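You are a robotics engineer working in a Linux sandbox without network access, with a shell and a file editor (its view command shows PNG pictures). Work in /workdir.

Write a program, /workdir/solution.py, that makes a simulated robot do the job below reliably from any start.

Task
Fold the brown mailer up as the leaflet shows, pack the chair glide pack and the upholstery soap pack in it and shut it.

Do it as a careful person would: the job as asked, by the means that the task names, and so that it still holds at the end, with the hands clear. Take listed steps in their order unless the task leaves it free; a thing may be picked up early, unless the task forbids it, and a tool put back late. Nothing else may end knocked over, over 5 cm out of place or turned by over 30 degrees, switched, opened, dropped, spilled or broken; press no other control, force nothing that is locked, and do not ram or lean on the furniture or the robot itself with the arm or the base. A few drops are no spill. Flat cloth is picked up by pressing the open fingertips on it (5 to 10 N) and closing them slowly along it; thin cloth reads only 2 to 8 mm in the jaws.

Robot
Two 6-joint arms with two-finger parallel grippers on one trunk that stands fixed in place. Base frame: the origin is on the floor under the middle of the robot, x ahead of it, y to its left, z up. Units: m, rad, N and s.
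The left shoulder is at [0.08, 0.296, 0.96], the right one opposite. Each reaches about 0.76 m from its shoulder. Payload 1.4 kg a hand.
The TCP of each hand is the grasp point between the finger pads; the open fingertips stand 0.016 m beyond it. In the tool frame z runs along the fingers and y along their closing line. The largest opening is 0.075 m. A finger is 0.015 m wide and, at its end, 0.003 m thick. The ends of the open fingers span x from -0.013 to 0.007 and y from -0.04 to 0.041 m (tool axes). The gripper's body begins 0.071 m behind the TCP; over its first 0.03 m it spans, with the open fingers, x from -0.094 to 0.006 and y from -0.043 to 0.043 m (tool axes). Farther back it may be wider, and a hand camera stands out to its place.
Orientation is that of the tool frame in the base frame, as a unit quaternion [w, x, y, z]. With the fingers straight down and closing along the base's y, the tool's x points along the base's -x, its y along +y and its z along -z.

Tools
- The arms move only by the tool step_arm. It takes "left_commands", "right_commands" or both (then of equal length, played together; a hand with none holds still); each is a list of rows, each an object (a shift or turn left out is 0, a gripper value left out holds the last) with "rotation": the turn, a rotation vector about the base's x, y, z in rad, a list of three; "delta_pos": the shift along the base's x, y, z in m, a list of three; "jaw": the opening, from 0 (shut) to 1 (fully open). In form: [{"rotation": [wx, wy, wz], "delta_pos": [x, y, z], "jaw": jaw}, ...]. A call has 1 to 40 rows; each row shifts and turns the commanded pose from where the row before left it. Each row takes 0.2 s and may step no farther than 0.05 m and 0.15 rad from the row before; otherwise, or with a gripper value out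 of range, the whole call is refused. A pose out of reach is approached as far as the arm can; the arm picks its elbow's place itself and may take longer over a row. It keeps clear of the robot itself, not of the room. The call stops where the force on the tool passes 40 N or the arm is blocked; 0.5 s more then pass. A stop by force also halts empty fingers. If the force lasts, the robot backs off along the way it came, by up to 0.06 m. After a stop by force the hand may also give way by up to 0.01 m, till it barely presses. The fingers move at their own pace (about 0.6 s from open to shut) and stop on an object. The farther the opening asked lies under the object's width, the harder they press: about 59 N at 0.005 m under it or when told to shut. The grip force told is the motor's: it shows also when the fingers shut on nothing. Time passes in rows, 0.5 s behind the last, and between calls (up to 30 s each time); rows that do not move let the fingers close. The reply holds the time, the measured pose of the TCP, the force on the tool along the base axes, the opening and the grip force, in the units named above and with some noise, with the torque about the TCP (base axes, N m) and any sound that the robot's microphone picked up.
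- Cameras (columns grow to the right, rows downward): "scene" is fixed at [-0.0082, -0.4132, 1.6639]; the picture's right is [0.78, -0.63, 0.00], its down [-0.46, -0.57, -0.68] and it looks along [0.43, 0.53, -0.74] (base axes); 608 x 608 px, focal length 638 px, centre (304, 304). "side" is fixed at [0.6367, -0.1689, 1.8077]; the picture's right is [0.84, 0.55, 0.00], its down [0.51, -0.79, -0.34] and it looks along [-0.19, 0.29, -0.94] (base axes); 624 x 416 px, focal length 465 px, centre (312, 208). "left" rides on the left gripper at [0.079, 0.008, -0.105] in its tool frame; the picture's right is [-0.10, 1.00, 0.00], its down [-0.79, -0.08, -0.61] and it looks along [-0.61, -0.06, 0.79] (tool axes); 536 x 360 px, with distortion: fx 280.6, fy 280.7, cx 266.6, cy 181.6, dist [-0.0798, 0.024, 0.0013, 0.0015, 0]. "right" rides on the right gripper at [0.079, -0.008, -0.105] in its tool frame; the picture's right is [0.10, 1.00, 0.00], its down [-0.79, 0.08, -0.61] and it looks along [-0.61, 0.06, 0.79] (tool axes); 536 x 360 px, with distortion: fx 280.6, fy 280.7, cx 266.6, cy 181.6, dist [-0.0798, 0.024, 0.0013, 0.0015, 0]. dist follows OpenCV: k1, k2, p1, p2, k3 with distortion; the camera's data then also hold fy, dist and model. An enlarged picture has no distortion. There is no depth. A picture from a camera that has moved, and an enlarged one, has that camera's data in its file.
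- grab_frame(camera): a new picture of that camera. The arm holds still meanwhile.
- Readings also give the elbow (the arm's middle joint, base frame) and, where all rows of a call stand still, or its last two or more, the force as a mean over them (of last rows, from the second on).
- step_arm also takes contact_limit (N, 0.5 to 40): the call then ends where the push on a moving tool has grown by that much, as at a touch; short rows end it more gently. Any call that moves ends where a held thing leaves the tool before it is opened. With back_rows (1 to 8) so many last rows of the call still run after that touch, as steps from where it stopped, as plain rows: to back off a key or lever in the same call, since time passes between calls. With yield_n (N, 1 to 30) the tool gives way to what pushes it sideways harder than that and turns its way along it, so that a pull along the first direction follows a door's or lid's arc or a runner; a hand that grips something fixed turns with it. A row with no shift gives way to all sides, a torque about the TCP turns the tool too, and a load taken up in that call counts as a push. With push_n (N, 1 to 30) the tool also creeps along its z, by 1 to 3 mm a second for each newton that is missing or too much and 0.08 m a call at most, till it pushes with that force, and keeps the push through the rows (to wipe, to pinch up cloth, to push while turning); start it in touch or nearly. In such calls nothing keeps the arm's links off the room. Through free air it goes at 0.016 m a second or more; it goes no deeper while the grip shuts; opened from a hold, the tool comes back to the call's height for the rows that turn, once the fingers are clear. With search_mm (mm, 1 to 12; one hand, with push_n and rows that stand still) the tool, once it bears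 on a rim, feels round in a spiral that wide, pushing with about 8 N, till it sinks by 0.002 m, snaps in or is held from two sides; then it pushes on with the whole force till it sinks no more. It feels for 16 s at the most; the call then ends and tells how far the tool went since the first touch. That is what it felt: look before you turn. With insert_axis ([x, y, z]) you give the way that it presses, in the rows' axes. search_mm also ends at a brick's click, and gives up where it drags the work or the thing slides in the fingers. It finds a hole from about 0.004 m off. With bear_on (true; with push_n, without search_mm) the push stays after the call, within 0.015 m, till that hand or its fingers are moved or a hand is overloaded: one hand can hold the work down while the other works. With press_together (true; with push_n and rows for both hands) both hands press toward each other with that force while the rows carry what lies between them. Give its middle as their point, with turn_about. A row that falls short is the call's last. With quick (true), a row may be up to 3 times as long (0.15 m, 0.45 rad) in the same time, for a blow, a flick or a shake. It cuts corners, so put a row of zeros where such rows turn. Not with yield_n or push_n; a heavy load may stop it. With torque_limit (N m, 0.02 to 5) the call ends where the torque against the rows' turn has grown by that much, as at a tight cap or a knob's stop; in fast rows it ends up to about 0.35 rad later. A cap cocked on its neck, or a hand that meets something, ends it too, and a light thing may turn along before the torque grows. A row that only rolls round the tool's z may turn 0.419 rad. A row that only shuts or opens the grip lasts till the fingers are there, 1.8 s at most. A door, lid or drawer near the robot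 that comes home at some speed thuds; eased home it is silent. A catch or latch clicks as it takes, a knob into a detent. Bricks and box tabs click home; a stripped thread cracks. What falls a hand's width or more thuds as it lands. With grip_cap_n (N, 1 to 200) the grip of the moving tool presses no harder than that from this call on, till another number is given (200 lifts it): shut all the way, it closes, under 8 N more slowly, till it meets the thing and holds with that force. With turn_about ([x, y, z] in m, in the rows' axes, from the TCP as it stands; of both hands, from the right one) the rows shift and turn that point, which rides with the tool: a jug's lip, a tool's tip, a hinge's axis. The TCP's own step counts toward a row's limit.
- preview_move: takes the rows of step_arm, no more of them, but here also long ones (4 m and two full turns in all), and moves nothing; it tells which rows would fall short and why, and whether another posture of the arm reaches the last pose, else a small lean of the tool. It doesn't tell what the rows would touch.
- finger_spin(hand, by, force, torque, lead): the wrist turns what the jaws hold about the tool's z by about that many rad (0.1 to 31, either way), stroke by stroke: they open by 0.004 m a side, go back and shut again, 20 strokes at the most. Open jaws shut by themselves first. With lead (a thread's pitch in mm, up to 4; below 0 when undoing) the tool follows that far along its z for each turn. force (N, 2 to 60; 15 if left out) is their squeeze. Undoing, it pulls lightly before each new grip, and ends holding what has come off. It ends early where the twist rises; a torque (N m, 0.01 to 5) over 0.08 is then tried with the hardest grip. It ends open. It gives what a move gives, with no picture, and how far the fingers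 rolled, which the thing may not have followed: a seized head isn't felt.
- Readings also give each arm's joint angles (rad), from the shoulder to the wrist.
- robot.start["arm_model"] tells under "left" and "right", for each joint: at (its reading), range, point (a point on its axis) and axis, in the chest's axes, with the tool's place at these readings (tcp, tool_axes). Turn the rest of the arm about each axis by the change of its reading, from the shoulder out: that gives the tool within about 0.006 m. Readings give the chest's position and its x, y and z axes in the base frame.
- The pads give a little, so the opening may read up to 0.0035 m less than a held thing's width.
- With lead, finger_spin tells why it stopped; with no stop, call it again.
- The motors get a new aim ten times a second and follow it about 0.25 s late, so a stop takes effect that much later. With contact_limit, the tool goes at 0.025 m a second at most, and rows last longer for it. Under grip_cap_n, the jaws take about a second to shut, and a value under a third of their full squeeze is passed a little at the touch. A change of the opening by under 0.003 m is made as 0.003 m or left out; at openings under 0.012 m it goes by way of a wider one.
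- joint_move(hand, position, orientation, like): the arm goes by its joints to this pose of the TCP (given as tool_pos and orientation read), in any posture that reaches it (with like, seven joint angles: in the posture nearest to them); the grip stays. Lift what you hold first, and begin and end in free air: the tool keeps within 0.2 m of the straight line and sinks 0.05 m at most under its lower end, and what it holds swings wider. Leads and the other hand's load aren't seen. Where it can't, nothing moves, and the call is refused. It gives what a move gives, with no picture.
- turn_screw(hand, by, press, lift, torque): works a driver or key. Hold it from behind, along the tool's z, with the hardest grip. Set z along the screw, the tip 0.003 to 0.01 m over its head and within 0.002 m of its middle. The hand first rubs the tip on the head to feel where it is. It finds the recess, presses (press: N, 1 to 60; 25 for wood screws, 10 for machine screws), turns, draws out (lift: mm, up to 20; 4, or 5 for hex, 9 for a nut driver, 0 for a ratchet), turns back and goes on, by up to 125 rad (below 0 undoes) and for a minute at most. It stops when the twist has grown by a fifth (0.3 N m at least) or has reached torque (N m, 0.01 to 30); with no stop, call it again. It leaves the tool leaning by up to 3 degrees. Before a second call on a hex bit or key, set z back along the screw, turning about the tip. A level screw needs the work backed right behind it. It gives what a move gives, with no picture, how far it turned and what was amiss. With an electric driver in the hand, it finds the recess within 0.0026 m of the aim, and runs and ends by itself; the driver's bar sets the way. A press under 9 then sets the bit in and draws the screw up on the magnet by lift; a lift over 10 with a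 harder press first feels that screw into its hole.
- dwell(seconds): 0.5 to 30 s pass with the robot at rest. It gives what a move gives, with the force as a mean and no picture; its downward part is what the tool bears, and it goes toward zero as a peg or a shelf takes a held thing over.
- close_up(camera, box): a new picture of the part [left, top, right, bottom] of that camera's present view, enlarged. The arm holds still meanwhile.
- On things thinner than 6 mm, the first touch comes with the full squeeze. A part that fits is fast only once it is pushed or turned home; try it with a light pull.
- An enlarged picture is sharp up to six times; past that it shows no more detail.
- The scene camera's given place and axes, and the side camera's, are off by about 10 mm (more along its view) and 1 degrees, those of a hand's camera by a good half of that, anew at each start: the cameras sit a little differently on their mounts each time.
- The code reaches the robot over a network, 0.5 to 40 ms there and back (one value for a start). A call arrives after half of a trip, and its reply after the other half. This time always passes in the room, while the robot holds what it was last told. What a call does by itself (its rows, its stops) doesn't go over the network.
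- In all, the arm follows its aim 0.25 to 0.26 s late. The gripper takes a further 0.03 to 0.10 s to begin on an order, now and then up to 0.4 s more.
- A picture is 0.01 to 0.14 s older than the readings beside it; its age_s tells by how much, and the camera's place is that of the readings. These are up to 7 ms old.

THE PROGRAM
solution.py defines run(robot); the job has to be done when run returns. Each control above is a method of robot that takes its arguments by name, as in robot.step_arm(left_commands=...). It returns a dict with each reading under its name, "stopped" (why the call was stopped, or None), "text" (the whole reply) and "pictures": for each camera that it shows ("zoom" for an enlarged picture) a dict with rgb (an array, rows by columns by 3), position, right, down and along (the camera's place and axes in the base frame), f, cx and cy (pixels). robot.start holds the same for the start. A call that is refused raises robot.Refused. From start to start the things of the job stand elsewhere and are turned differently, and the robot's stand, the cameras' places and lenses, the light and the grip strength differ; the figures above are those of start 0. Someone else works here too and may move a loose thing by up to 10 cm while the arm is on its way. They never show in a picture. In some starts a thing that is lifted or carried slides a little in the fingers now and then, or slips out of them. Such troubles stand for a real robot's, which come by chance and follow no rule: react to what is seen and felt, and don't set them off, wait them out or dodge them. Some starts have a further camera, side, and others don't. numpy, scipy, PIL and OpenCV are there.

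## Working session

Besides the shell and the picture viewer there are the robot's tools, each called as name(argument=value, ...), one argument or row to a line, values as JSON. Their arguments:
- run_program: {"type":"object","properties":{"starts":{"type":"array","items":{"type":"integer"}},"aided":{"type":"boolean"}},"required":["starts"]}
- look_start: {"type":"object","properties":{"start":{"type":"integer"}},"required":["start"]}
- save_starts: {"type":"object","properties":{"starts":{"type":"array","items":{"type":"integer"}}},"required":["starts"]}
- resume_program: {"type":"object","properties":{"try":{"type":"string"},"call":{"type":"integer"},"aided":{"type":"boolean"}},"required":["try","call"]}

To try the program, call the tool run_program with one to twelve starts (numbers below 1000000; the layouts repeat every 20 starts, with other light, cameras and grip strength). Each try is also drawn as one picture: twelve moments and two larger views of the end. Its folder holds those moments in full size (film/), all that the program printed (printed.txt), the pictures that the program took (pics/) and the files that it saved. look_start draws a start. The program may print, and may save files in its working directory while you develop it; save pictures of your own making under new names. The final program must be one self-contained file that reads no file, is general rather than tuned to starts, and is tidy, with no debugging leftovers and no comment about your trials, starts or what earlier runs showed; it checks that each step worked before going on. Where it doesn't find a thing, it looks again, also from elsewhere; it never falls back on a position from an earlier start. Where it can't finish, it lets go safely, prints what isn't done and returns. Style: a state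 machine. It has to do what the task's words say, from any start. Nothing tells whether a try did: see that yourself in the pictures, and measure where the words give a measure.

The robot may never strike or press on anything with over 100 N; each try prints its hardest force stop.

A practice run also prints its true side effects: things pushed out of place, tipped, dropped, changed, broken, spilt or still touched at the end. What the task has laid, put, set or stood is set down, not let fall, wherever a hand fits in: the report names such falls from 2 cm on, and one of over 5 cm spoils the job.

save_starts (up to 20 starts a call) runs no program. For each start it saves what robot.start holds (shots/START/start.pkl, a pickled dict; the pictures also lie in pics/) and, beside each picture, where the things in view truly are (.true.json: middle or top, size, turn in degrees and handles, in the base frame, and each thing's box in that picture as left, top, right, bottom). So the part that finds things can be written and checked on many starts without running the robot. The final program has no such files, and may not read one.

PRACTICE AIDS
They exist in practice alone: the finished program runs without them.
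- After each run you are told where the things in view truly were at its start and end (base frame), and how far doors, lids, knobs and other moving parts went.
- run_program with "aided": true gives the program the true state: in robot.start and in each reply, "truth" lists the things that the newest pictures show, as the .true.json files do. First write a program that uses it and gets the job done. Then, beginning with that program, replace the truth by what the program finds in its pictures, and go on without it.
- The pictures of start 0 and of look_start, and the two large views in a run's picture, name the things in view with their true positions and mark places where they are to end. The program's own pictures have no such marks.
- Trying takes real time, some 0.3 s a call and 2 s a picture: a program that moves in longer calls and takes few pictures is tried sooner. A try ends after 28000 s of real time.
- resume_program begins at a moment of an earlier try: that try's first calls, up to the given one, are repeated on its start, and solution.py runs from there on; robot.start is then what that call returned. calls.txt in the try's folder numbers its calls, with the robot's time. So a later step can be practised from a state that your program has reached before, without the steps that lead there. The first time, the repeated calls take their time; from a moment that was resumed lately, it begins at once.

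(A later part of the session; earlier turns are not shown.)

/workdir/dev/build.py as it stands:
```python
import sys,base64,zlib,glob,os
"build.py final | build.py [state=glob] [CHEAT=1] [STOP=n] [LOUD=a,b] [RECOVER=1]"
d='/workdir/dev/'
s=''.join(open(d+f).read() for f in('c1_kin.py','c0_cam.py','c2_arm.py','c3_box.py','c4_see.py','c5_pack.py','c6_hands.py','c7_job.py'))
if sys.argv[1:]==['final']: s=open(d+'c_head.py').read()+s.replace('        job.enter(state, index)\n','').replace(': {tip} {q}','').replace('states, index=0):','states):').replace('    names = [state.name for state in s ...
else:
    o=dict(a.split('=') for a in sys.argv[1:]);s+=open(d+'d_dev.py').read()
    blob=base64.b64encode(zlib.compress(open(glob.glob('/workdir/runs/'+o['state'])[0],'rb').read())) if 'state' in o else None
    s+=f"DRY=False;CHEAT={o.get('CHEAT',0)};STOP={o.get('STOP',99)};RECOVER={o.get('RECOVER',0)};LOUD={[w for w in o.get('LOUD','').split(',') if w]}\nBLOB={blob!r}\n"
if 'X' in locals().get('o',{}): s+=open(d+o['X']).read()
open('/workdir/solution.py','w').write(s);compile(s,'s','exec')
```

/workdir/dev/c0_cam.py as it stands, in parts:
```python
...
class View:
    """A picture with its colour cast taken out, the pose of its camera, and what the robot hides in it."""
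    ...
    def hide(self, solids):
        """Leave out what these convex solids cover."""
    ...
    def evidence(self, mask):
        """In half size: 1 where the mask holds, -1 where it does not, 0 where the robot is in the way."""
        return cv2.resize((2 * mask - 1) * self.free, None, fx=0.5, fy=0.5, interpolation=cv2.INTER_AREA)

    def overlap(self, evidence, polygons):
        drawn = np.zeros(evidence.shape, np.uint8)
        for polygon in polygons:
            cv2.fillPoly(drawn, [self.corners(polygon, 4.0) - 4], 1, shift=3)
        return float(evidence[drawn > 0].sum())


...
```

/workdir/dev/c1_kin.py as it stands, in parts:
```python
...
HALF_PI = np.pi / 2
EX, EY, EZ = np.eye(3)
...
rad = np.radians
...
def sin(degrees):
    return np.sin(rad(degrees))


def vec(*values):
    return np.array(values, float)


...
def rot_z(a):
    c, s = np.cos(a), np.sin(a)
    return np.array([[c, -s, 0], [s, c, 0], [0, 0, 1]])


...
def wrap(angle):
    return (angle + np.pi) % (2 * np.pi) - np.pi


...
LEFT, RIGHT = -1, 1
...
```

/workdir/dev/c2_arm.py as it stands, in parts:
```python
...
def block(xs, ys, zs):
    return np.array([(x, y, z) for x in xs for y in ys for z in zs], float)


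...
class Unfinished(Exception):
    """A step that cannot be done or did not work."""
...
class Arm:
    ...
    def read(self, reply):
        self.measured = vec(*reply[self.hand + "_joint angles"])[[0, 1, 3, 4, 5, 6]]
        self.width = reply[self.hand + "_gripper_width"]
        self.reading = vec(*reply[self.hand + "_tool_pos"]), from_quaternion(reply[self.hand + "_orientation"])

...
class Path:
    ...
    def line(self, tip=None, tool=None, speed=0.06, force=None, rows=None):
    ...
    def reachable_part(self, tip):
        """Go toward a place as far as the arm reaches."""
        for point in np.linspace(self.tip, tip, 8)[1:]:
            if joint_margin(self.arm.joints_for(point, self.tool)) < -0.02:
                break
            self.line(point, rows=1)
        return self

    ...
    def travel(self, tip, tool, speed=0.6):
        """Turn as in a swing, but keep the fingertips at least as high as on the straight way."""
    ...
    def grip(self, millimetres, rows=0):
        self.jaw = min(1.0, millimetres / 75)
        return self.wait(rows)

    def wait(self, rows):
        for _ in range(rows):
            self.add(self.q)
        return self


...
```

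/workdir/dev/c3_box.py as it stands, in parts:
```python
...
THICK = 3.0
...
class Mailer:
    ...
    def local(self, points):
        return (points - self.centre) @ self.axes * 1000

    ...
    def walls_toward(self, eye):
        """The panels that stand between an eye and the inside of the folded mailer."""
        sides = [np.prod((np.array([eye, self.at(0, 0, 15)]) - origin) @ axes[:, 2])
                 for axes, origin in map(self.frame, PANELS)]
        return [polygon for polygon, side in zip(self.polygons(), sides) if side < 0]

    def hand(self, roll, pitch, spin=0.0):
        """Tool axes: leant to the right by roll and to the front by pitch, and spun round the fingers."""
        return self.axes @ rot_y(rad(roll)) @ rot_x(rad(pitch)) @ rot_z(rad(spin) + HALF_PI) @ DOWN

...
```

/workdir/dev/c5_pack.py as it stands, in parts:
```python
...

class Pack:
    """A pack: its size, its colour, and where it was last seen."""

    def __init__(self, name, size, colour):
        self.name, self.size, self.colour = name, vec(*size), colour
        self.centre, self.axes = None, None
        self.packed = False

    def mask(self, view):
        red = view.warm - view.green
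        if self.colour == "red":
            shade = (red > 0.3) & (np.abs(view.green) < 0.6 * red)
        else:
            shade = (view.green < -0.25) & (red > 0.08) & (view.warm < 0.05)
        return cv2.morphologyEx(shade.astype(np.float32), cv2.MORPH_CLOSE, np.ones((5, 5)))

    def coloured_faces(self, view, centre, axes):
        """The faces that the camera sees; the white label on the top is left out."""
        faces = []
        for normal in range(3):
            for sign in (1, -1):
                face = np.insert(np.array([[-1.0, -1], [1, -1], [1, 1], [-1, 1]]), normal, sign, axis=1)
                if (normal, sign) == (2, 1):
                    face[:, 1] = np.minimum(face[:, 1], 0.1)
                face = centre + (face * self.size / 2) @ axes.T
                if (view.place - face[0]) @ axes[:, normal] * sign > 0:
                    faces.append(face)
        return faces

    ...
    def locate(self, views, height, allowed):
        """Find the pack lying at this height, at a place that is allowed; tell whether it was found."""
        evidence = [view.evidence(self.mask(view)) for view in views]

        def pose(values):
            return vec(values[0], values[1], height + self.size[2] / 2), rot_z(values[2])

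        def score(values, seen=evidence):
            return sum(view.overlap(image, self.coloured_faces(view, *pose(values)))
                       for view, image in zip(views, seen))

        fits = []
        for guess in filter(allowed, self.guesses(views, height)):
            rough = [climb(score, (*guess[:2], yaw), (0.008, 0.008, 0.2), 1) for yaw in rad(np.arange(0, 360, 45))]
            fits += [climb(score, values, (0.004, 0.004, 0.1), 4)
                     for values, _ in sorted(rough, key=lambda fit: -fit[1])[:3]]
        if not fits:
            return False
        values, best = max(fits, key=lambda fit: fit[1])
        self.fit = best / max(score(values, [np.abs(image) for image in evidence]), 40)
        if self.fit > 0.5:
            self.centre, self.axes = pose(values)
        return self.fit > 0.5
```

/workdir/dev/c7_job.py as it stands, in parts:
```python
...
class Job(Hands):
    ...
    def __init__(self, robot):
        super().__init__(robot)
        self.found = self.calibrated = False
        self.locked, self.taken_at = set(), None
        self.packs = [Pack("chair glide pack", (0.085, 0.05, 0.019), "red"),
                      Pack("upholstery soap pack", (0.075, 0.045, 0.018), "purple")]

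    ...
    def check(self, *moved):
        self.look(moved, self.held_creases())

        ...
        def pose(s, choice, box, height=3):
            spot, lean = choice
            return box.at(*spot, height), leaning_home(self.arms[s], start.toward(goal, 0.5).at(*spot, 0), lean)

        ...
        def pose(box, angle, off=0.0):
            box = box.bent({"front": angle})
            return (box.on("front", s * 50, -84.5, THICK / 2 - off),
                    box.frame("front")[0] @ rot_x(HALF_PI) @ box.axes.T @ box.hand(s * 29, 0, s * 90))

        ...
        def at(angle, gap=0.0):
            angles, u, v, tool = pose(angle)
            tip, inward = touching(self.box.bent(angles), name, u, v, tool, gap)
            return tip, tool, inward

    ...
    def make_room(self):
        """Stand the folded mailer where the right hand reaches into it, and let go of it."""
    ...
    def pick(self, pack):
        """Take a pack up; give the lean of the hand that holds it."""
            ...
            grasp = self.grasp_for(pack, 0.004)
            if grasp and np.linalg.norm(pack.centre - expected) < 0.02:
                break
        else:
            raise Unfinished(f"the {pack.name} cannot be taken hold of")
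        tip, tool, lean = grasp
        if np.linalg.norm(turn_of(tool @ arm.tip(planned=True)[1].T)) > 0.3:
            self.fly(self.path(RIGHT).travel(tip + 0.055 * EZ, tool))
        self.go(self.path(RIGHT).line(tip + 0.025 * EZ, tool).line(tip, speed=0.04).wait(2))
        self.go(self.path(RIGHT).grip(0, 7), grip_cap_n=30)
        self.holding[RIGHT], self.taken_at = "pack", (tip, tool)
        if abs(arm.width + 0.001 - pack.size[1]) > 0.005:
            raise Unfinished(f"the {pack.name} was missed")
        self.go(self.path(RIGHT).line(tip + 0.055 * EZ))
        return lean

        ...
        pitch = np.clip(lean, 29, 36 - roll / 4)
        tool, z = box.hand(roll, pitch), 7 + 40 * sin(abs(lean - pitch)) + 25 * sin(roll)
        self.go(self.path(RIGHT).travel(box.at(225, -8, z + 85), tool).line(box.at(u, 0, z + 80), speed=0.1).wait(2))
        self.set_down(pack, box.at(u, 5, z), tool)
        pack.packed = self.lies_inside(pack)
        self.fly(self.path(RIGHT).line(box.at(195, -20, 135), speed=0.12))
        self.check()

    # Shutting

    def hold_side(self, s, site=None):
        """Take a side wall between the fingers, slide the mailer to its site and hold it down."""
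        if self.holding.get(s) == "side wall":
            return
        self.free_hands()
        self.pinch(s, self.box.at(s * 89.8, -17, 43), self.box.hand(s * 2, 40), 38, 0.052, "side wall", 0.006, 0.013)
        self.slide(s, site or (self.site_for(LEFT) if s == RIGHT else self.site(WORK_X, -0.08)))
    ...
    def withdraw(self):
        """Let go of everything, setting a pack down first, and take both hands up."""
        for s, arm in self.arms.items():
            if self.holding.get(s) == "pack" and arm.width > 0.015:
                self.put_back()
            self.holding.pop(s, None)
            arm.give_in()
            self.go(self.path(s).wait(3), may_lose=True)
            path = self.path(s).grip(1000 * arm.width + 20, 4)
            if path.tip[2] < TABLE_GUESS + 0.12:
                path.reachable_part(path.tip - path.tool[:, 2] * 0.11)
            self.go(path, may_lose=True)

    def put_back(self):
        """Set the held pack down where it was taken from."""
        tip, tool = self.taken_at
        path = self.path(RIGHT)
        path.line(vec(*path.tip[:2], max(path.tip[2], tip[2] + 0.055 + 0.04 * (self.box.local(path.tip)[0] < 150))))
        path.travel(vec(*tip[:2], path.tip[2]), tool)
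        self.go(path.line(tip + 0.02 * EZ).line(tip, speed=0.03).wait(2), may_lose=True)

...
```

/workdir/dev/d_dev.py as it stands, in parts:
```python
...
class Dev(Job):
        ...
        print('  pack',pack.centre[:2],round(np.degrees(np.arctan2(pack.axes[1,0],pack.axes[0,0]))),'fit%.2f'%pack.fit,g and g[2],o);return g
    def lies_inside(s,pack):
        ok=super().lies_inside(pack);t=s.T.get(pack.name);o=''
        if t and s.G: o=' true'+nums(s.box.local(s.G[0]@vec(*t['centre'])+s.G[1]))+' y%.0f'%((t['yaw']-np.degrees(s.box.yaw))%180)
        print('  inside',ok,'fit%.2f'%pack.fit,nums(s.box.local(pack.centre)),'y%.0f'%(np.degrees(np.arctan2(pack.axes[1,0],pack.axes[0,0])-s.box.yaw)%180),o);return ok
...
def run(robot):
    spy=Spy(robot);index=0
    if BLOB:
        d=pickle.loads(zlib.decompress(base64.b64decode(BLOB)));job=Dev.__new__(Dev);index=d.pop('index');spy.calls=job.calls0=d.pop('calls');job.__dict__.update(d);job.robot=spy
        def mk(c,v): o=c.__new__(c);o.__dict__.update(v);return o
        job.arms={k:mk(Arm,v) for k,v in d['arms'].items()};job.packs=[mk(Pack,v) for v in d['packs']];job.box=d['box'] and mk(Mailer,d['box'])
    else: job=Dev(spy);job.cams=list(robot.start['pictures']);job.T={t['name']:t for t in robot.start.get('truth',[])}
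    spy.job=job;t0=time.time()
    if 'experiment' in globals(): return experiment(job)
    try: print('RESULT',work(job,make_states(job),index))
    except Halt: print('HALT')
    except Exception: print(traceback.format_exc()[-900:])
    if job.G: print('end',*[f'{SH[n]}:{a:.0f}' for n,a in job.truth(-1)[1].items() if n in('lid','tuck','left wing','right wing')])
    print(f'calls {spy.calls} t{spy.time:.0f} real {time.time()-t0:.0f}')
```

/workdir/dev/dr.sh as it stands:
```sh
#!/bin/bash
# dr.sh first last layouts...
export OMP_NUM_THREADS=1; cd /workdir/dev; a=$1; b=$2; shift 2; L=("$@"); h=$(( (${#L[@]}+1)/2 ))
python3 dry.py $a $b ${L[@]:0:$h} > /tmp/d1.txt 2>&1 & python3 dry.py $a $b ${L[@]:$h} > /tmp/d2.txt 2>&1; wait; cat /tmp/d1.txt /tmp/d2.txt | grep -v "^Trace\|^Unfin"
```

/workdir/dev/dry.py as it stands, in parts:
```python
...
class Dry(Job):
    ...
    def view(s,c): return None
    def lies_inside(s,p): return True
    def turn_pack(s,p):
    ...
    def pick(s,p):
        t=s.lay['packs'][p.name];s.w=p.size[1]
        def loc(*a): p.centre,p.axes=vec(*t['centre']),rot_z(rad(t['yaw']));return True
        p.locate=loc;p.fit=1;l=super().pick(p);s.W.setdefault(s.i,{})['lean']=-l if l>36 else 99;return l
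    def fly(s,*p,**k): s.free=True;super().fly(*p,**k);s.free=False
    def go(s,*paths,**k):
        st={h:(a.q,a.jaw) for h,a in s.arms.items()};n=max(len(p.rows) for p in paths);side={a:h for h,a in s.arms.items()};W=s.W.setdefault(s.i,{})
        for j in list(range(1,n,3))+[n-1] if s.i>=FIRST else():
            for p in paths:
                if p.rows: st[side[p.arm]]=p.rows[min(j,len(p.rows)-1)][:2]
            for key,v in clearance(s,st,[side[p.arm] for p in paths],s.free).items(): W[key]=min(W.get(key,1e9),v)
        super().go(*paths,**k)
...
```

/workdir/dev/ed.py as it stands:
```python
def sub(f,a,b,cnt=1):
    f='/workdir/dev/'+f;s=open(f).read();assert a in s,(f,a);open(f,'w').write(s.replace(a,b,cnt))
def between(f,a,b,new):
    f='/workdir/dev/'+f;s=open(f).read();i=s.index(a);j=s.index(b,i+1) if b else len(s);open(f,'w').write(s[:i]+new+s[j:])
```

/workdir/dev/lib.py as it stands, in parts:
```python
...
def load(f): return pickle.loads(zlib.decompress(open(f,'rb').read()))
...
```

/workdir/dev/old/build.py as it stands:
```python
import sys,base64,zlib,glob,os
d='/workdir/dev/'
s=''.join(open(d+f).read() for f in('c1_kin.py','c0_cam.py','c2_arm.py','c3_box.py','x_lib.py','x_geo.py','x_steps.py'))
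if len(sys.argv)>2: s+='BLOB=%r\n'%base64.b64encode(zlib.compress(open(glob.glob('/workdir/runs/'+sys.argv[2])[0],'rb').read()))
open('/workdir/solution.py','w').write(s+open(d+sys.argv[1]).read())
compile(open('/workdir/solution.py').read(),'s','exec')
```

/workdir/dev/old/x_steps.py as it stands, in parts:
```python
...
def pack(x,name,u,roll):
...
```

```bash
cd /workdir/dev; python3 - <<'E'
from ed import *
s=open('c7_job.py').read()
a=s.index('''        self.go(self.path(RIGHT).line(tip + 0.025 * EZ, tool).line(tip, speed=0.04).wait(2))''');b=s.index('    # Shutting')
s=s[:a]+'''        self.take(pack, tip, tool)
        self.go(self.path(RIGHT).line(tip + 0.055 * EZ))
        return lean

    def take(self, pack, tip, tool):
        """Lower the open fingers round a pack, shut them, and check that they hold it by its width."""
        self.go(self.path(RIGHT).line(tip + 0.025 * EZ, tool).line(tip, speed=0.03).wait(2))
        self.go(self.path(RIGHT).grip(0, 7), grip_cap_n=30)
        self.holding[RIGHT], pack.taken_at = pack, (tip, tool)
        if abs(self.arms[RIGHT].width + 0.001 - pack.size[1]) > 0.005:
            raise Unfinished(f"the {pack.name} was missed")

    def set_down(self, pack, tip, tool):
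        """Lower the held pack till it bears on the mailer's floor, and let go of it."""
        path = self.path(RIGHT).line(tip + 0.012 * EZ, tool)
        self.go(path.wait(2))
        tip = tip + np.clip(path.tip - self.arms[RIGHT].tip()[0], -0.006, 0.006) * (0.7, 0.7, 0)
        path = self.path(RIGHT).line(tip, speed=0.02).line(force=-1.5 * EZ, rows=2).wait(1)
        self.go(path.line(force=np.zeros(3), rows=1).line(path.tip + 0.001 * EZ))
        self.go(self.path(RIGHT).grip(1000 * pack.size[1] + 9, 5))
        del self.holding[RIGHT]

    def lies_inside(self, pack, u, roll):
        """Look down into the mailer and tell whether a pack lies on its floor."""
        box = self.box
        self.fly(self.path(RIGHT).line(box.at(u, -6, 105), box.hand(roll, 31), speed=0.08).grip(75, 2))
        view = self.view("right")
        return pack.locate([view.hide(box.walls_toward(view.place))], box.centre[2] + THICK / 1000,
                           lambda point: np.all(np.abs(box.local(point)[:2]) < (85, 60)))

    def stow(self, pack, u, roll):
        """Set a pack down on the mailer's floor, clear of where the wings and the tuck flap come in."""
        self.make_room()
        box = self.box
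        if pack.taken_at is None or not self.lies_inside(pack, u, roll):
            lean = self.pick(pack)
            pitch = np.clip(lean, 29, 36 - roll / 4)
            tool, z = box.hand(roll, pitch), 7 + 40 * sin(abs(lean - pitch)) + 25 * sin(roll)
            path = self.path(RIGHT).travel(box.at(225, -8, z + 85), tool)
            self.go(path.line(box.at(u, 0, z + 80), speed=0.1).wait(2))
            self.set_down(pack, box.at(u, 5, z), tool)
        pack.packed = self.lies_inside(pack, u, roll)
        corners = box.local(pack.corners())
        if pack.packed and (np.abs(corners[:, 0]).max() > 80 or corners[:, 1].min() < -51):
            skew = wrap(2 * (pack.yaw - box.yaw - HALF_PI)) / 2
            tool, z = box.hand(roll, 32), 8 + 25 * sin(roll)
            self.go(self.path(RIGHT).grip(1000 * pack.size[1] + 14, 2))
            self.take(pack, box.at(*box.local(pack.centre)[:2] + (0, 3), z), rot_z(np.clip(skew, -0.3, 0.3)) @ tool)
            self.set_down(pack, box.at(u, 5, z), tool)
            pack.packed = self.lies_inside(pack, u, roll)
        self.fly(self.path(RIGHT).line(box.at(195, -20, 135), speed=0.12))
        self.check()

'''+s[b:]
s=s.replace('self.locked, self.taken_at = set(), None','self.locked = set()')
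s=s.replace('''            if self.holding.get(s) == "pack" and arm.width > 0.015:
                self.put_back()
            self.holding.pop(s, None)
''','''            held = self.holding.pop(s, None)
            if isinstance(held, Pack) and arm.width > 0.015:
                self.put_back(*held.taken_at)
''')
s=s.replace('''    def put_back(self):
        """Set the held pack down where it was taken from."""
        tip, tool = self.taken_at
        path = self.path(RIGHT)
        path.line(vec(*path.tip[:2], max(path.tip[2], tip[2] + 0.055 + 0.04 * (self.box.local(path.tip)[0] < 150))))
        path.travel(vec(*tip[:2], path.tip[2]), tool)
''','''    def put_back(self, tip, tool):
        """Set the held pack down where it was taken from."""
        path = self.path(RIGHT)
        if np.linalg.norm((path.tip - tip)[:2]) > 0.05:
            path.reachable_part(vec(*path.tip[:2], tip[2] + 0.09)).travel(tip + 0.055 * EZ, tool)
''')
s=s.replace('path.line(tip + 0.02 * EZ).line(tip, speed=0.03).wait(2), may','path.line(tip + 0.012 * EZ, tool).line(tip, speed=0.02).wait(2), may')
open('c7_job.py','w').write(s)
s=open('c5_pack.py').read()
s=s.replace('''        self.centre, self.axes = None, None
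        self.packed = False
''','''        self.centre, self.yaw, self.taken_at = None, 0.0, None
        self.packed = False

    @property
    def axes(self):
        return rot_z(self.yaw)

    def corners(self):
        return self.centre + block(*[(-half, half) for half in self.size / 2]) @ self.axes.T
''')
s=s.replace('''        evidence = [view.evidence(self.mask(view)) for view in views]
''','''        evidence = [view.evidence(self.mask(view)) for view in views]
        brown = [np.maximum(view.evidence(view.card), 0) for view in views]
''')
s=s.replace('''        def score(values, seen=evidence):
            return sum(view.overlap(image, self.coloured_faces(view, *pose(values)))
                       for view, image in zip(views, seen))
''','''        def coloured(values, images):
            return sum(view.overlap(image, self.coloured_faces(view, *pose(values)))
                       for view, image in zip(views, images))

        def score(values):
            centre, axes = pose(values)
            top = centre + (SQUARE * self.size / 2) @ axes.T
            return coloured(values, evidence) - sum(view.overlap(image, [top]) for view, image in zip(views, brown))
''')
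s=s.replace('''        self.fit = best / max(score(values, [np.abs(image) for image in evidence]), 40)
        if self.fit > 0.5:
            self.centre, self.axes = pose(values)
''','''        self.fit = best / max(coloured(values, [np.abs(image) for image in evidence]), 40)
        if self.fit > 0.5:
            self.centre, self.yaw = pose(values)[0], values[2]
''')
s=s.replace('''np.insert(np.array([[-1.0, -1], [1, -1], [1, 1], [-1, 1]]), normal''','np.insert(SQUARE[:, :2], normal')
s=s.replace('''

class Pack:''','''
SQUARE = np.array([(-1.0, -1, 1), (1, -1, 1), (1, 1, 1), (-1, 1, 1)])


class Pack:''',1)
open('c5_pack.py','w').write(s)
sub('d_dev.py','def lies_inside(s,pack):\n        ok=super().lies_inside(pack)','def lies_inside(s,pack,*a):\n        ok=super().lies_inside(pack,*a)')
sub('d_dev.py',"job.packs=[mk(Pack,v) for v in d['packs']]","job.packs=[mk(Pack,{'taken_at':None,**v}) for v in d['packs']]")
sub('dry.py',"def lies_inside(s,p): return True","def lies_inside(s,p,u,roll): s.fly(s.path(RIGHT).line(s.box.at(u,-6,105),s.box.hand(roll,31)).grip(75,2));p.centre=s.box.at(u,0,12);p.yaw=s.box.yaw+HALF_PI;return True")
sub('dry.py',"p.centre,p.axes=vec(*t['centre']),rot_z(rad(t['yaw']))","p.centre,p.yaw=vec(*t['centre']),rad(t['yaw'])")
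E
cat > t.py <<'E'
from lib import *
for f in sorted(glob.glob('/workdir/runs/08[347]*/*.pk')):
    k=load(f);raw=k['raw'][0];b=mk(Mailer,k['box']);G=k['G']
    if abs(b.local(raw[1][1])[0])>100: continue
    for n,sz,c in(('chair glide pack',(0.085,0.05,0.019),'red'),('upholstery soap pack',(0.075,0.045,0.018),'purple')):
        v=View(*raw);p=Pack("s",sz,c);v.hide(b.walls_toward(v.place));ok=p.locate([v],b.centre[2]+.003,lambda q:np.all(np.abs(b.local(q)[:2])<(85,60)))
        t=k['T'][n];print(f[14:],c,ok,round(getattr(p,'fit',0),2),ok and b.local(p.centre).round(),ok and round(np.degrees(p.yaw-b.yaw)%180),b.local(G[0]@vec(*t['centre'])+G[1]).round())
E
python3 t.py; python3 build.py; ./dr.sh 17 19 3 9 10 17
```

```text
083_start10/047.pk red True 0.92 [-42.  -2.  12.] 87 [-39.  -4.  12.]
083_start10/047.pk purple False 0 False False [280.  65.   9.]
084_start10/057.pk red True 0.82 [-42.  -9.  12.] 91 [-40.  -5.  12.]
084_start10/057.pk purple True 0.92 [25. -4. 12.] 92 [26. -4. 12.]
087_start25/052.pk red True 0.96 [-38.  -1.  12.] 91 [-41.   1.  12.]
087_start25/052.pk purple False 0 False False [172. 262.   9.]
087_start25/059.pk red True 0.68 [-38.  -0.  12.] 92 [-42.   1.  12.]
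087_start25/059.pk purple True 0.85 [24. -2. 12.] 88 [24. -2. 12.]
3 [0.382 0.098] 698 s  
      
9 [0.534 0.146] 696 s [17] lean=-39 [18] lean=-42 
      
turn upholstery soap pack
10 [0.486 0.294] 710 s  
      
17 [0.434 0.294] 691 s  
      
```

```bash
cd /workdir/dev; ls; wc -l c*.py d_dev.py; cat build.py
```

```text
an.py
base.py
build.py
c0_cam.py
c1_kin.py
c2_arm.py
c3_box.py
c4_see.py
c5_pack.py
c6_hands.py
c7_job.py
c8_run.py
c_head.py
d_dev.py
dr.sh
dry.py
e.py
ed.py
fitcol.py
lay.py
layouts.pkl
lib.py
lk.py
m.sh
mont.py
old
opt.py
plot.py
prev.pkl
rect.py
stats.py
t.py
t2.py
t3.py
t4.py
t_ear.py
ta.py
x1.py
   101 c0_cam.py
   151 c1_kin.py
   278 c2_arm.py
   109 c3_box.py
   274 c4_see.py
    82 c5_pack.py
   219 c6_hands.py
   754 c7_job.py
    10 c8_run.py
     7 c_head.py
   101 d_dev.py
  2086 total
import sys,base64,zlib,glob,os
"build.py final | build.py [state=glob] [CHEAT=1] [STOP=n] [LOUD=a,b] [RECOVER=1]"
d='/workdir/dev/'
s=''.join(open(d+f).read() for f in('c1_kin.py','c0_cam.py','c2_arm.py','c3_box.py','c4_see.py','c5_pack.py','c6_hands.py','c7_job.py'))
if sys.argv[1:]==['final']: s=open(d+'c_head.py').read()+s.replace('        job.enter(state, index)\n','').replace(': {tip} {q}','').replace('states, index=0):','states):').replace('    names = [state.name for state in states]','    names, index = [state.name for state in states], 0')+open(d+'c8_run.py').read()
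else:
    o=dict(a.split('=') for a in sys.argv[1:]);s+=open(d+'d_dev.py').read()
    blob=base64.b64encode(zlib.compress(open(glob.glob('/workdir/runs/'+o['state'])[0],'rb').read())) if 'state' in o else None
    s+=f"DRY=False;CHEAT={o.get('CHEAT',0)};STOP={o.get('STOP',99)};RECOVER={o.get('RECOVER',0)};LOUD={[w for w in o.get('LOUD','').split(',') if w]}\nBLOB={blob!r}\n"
if 'X' in locals().get('o',{}): s+=open(d+o['X']).read()
open('/workdir/solution.py','w').write(s);compile(s,'s','exec')
```

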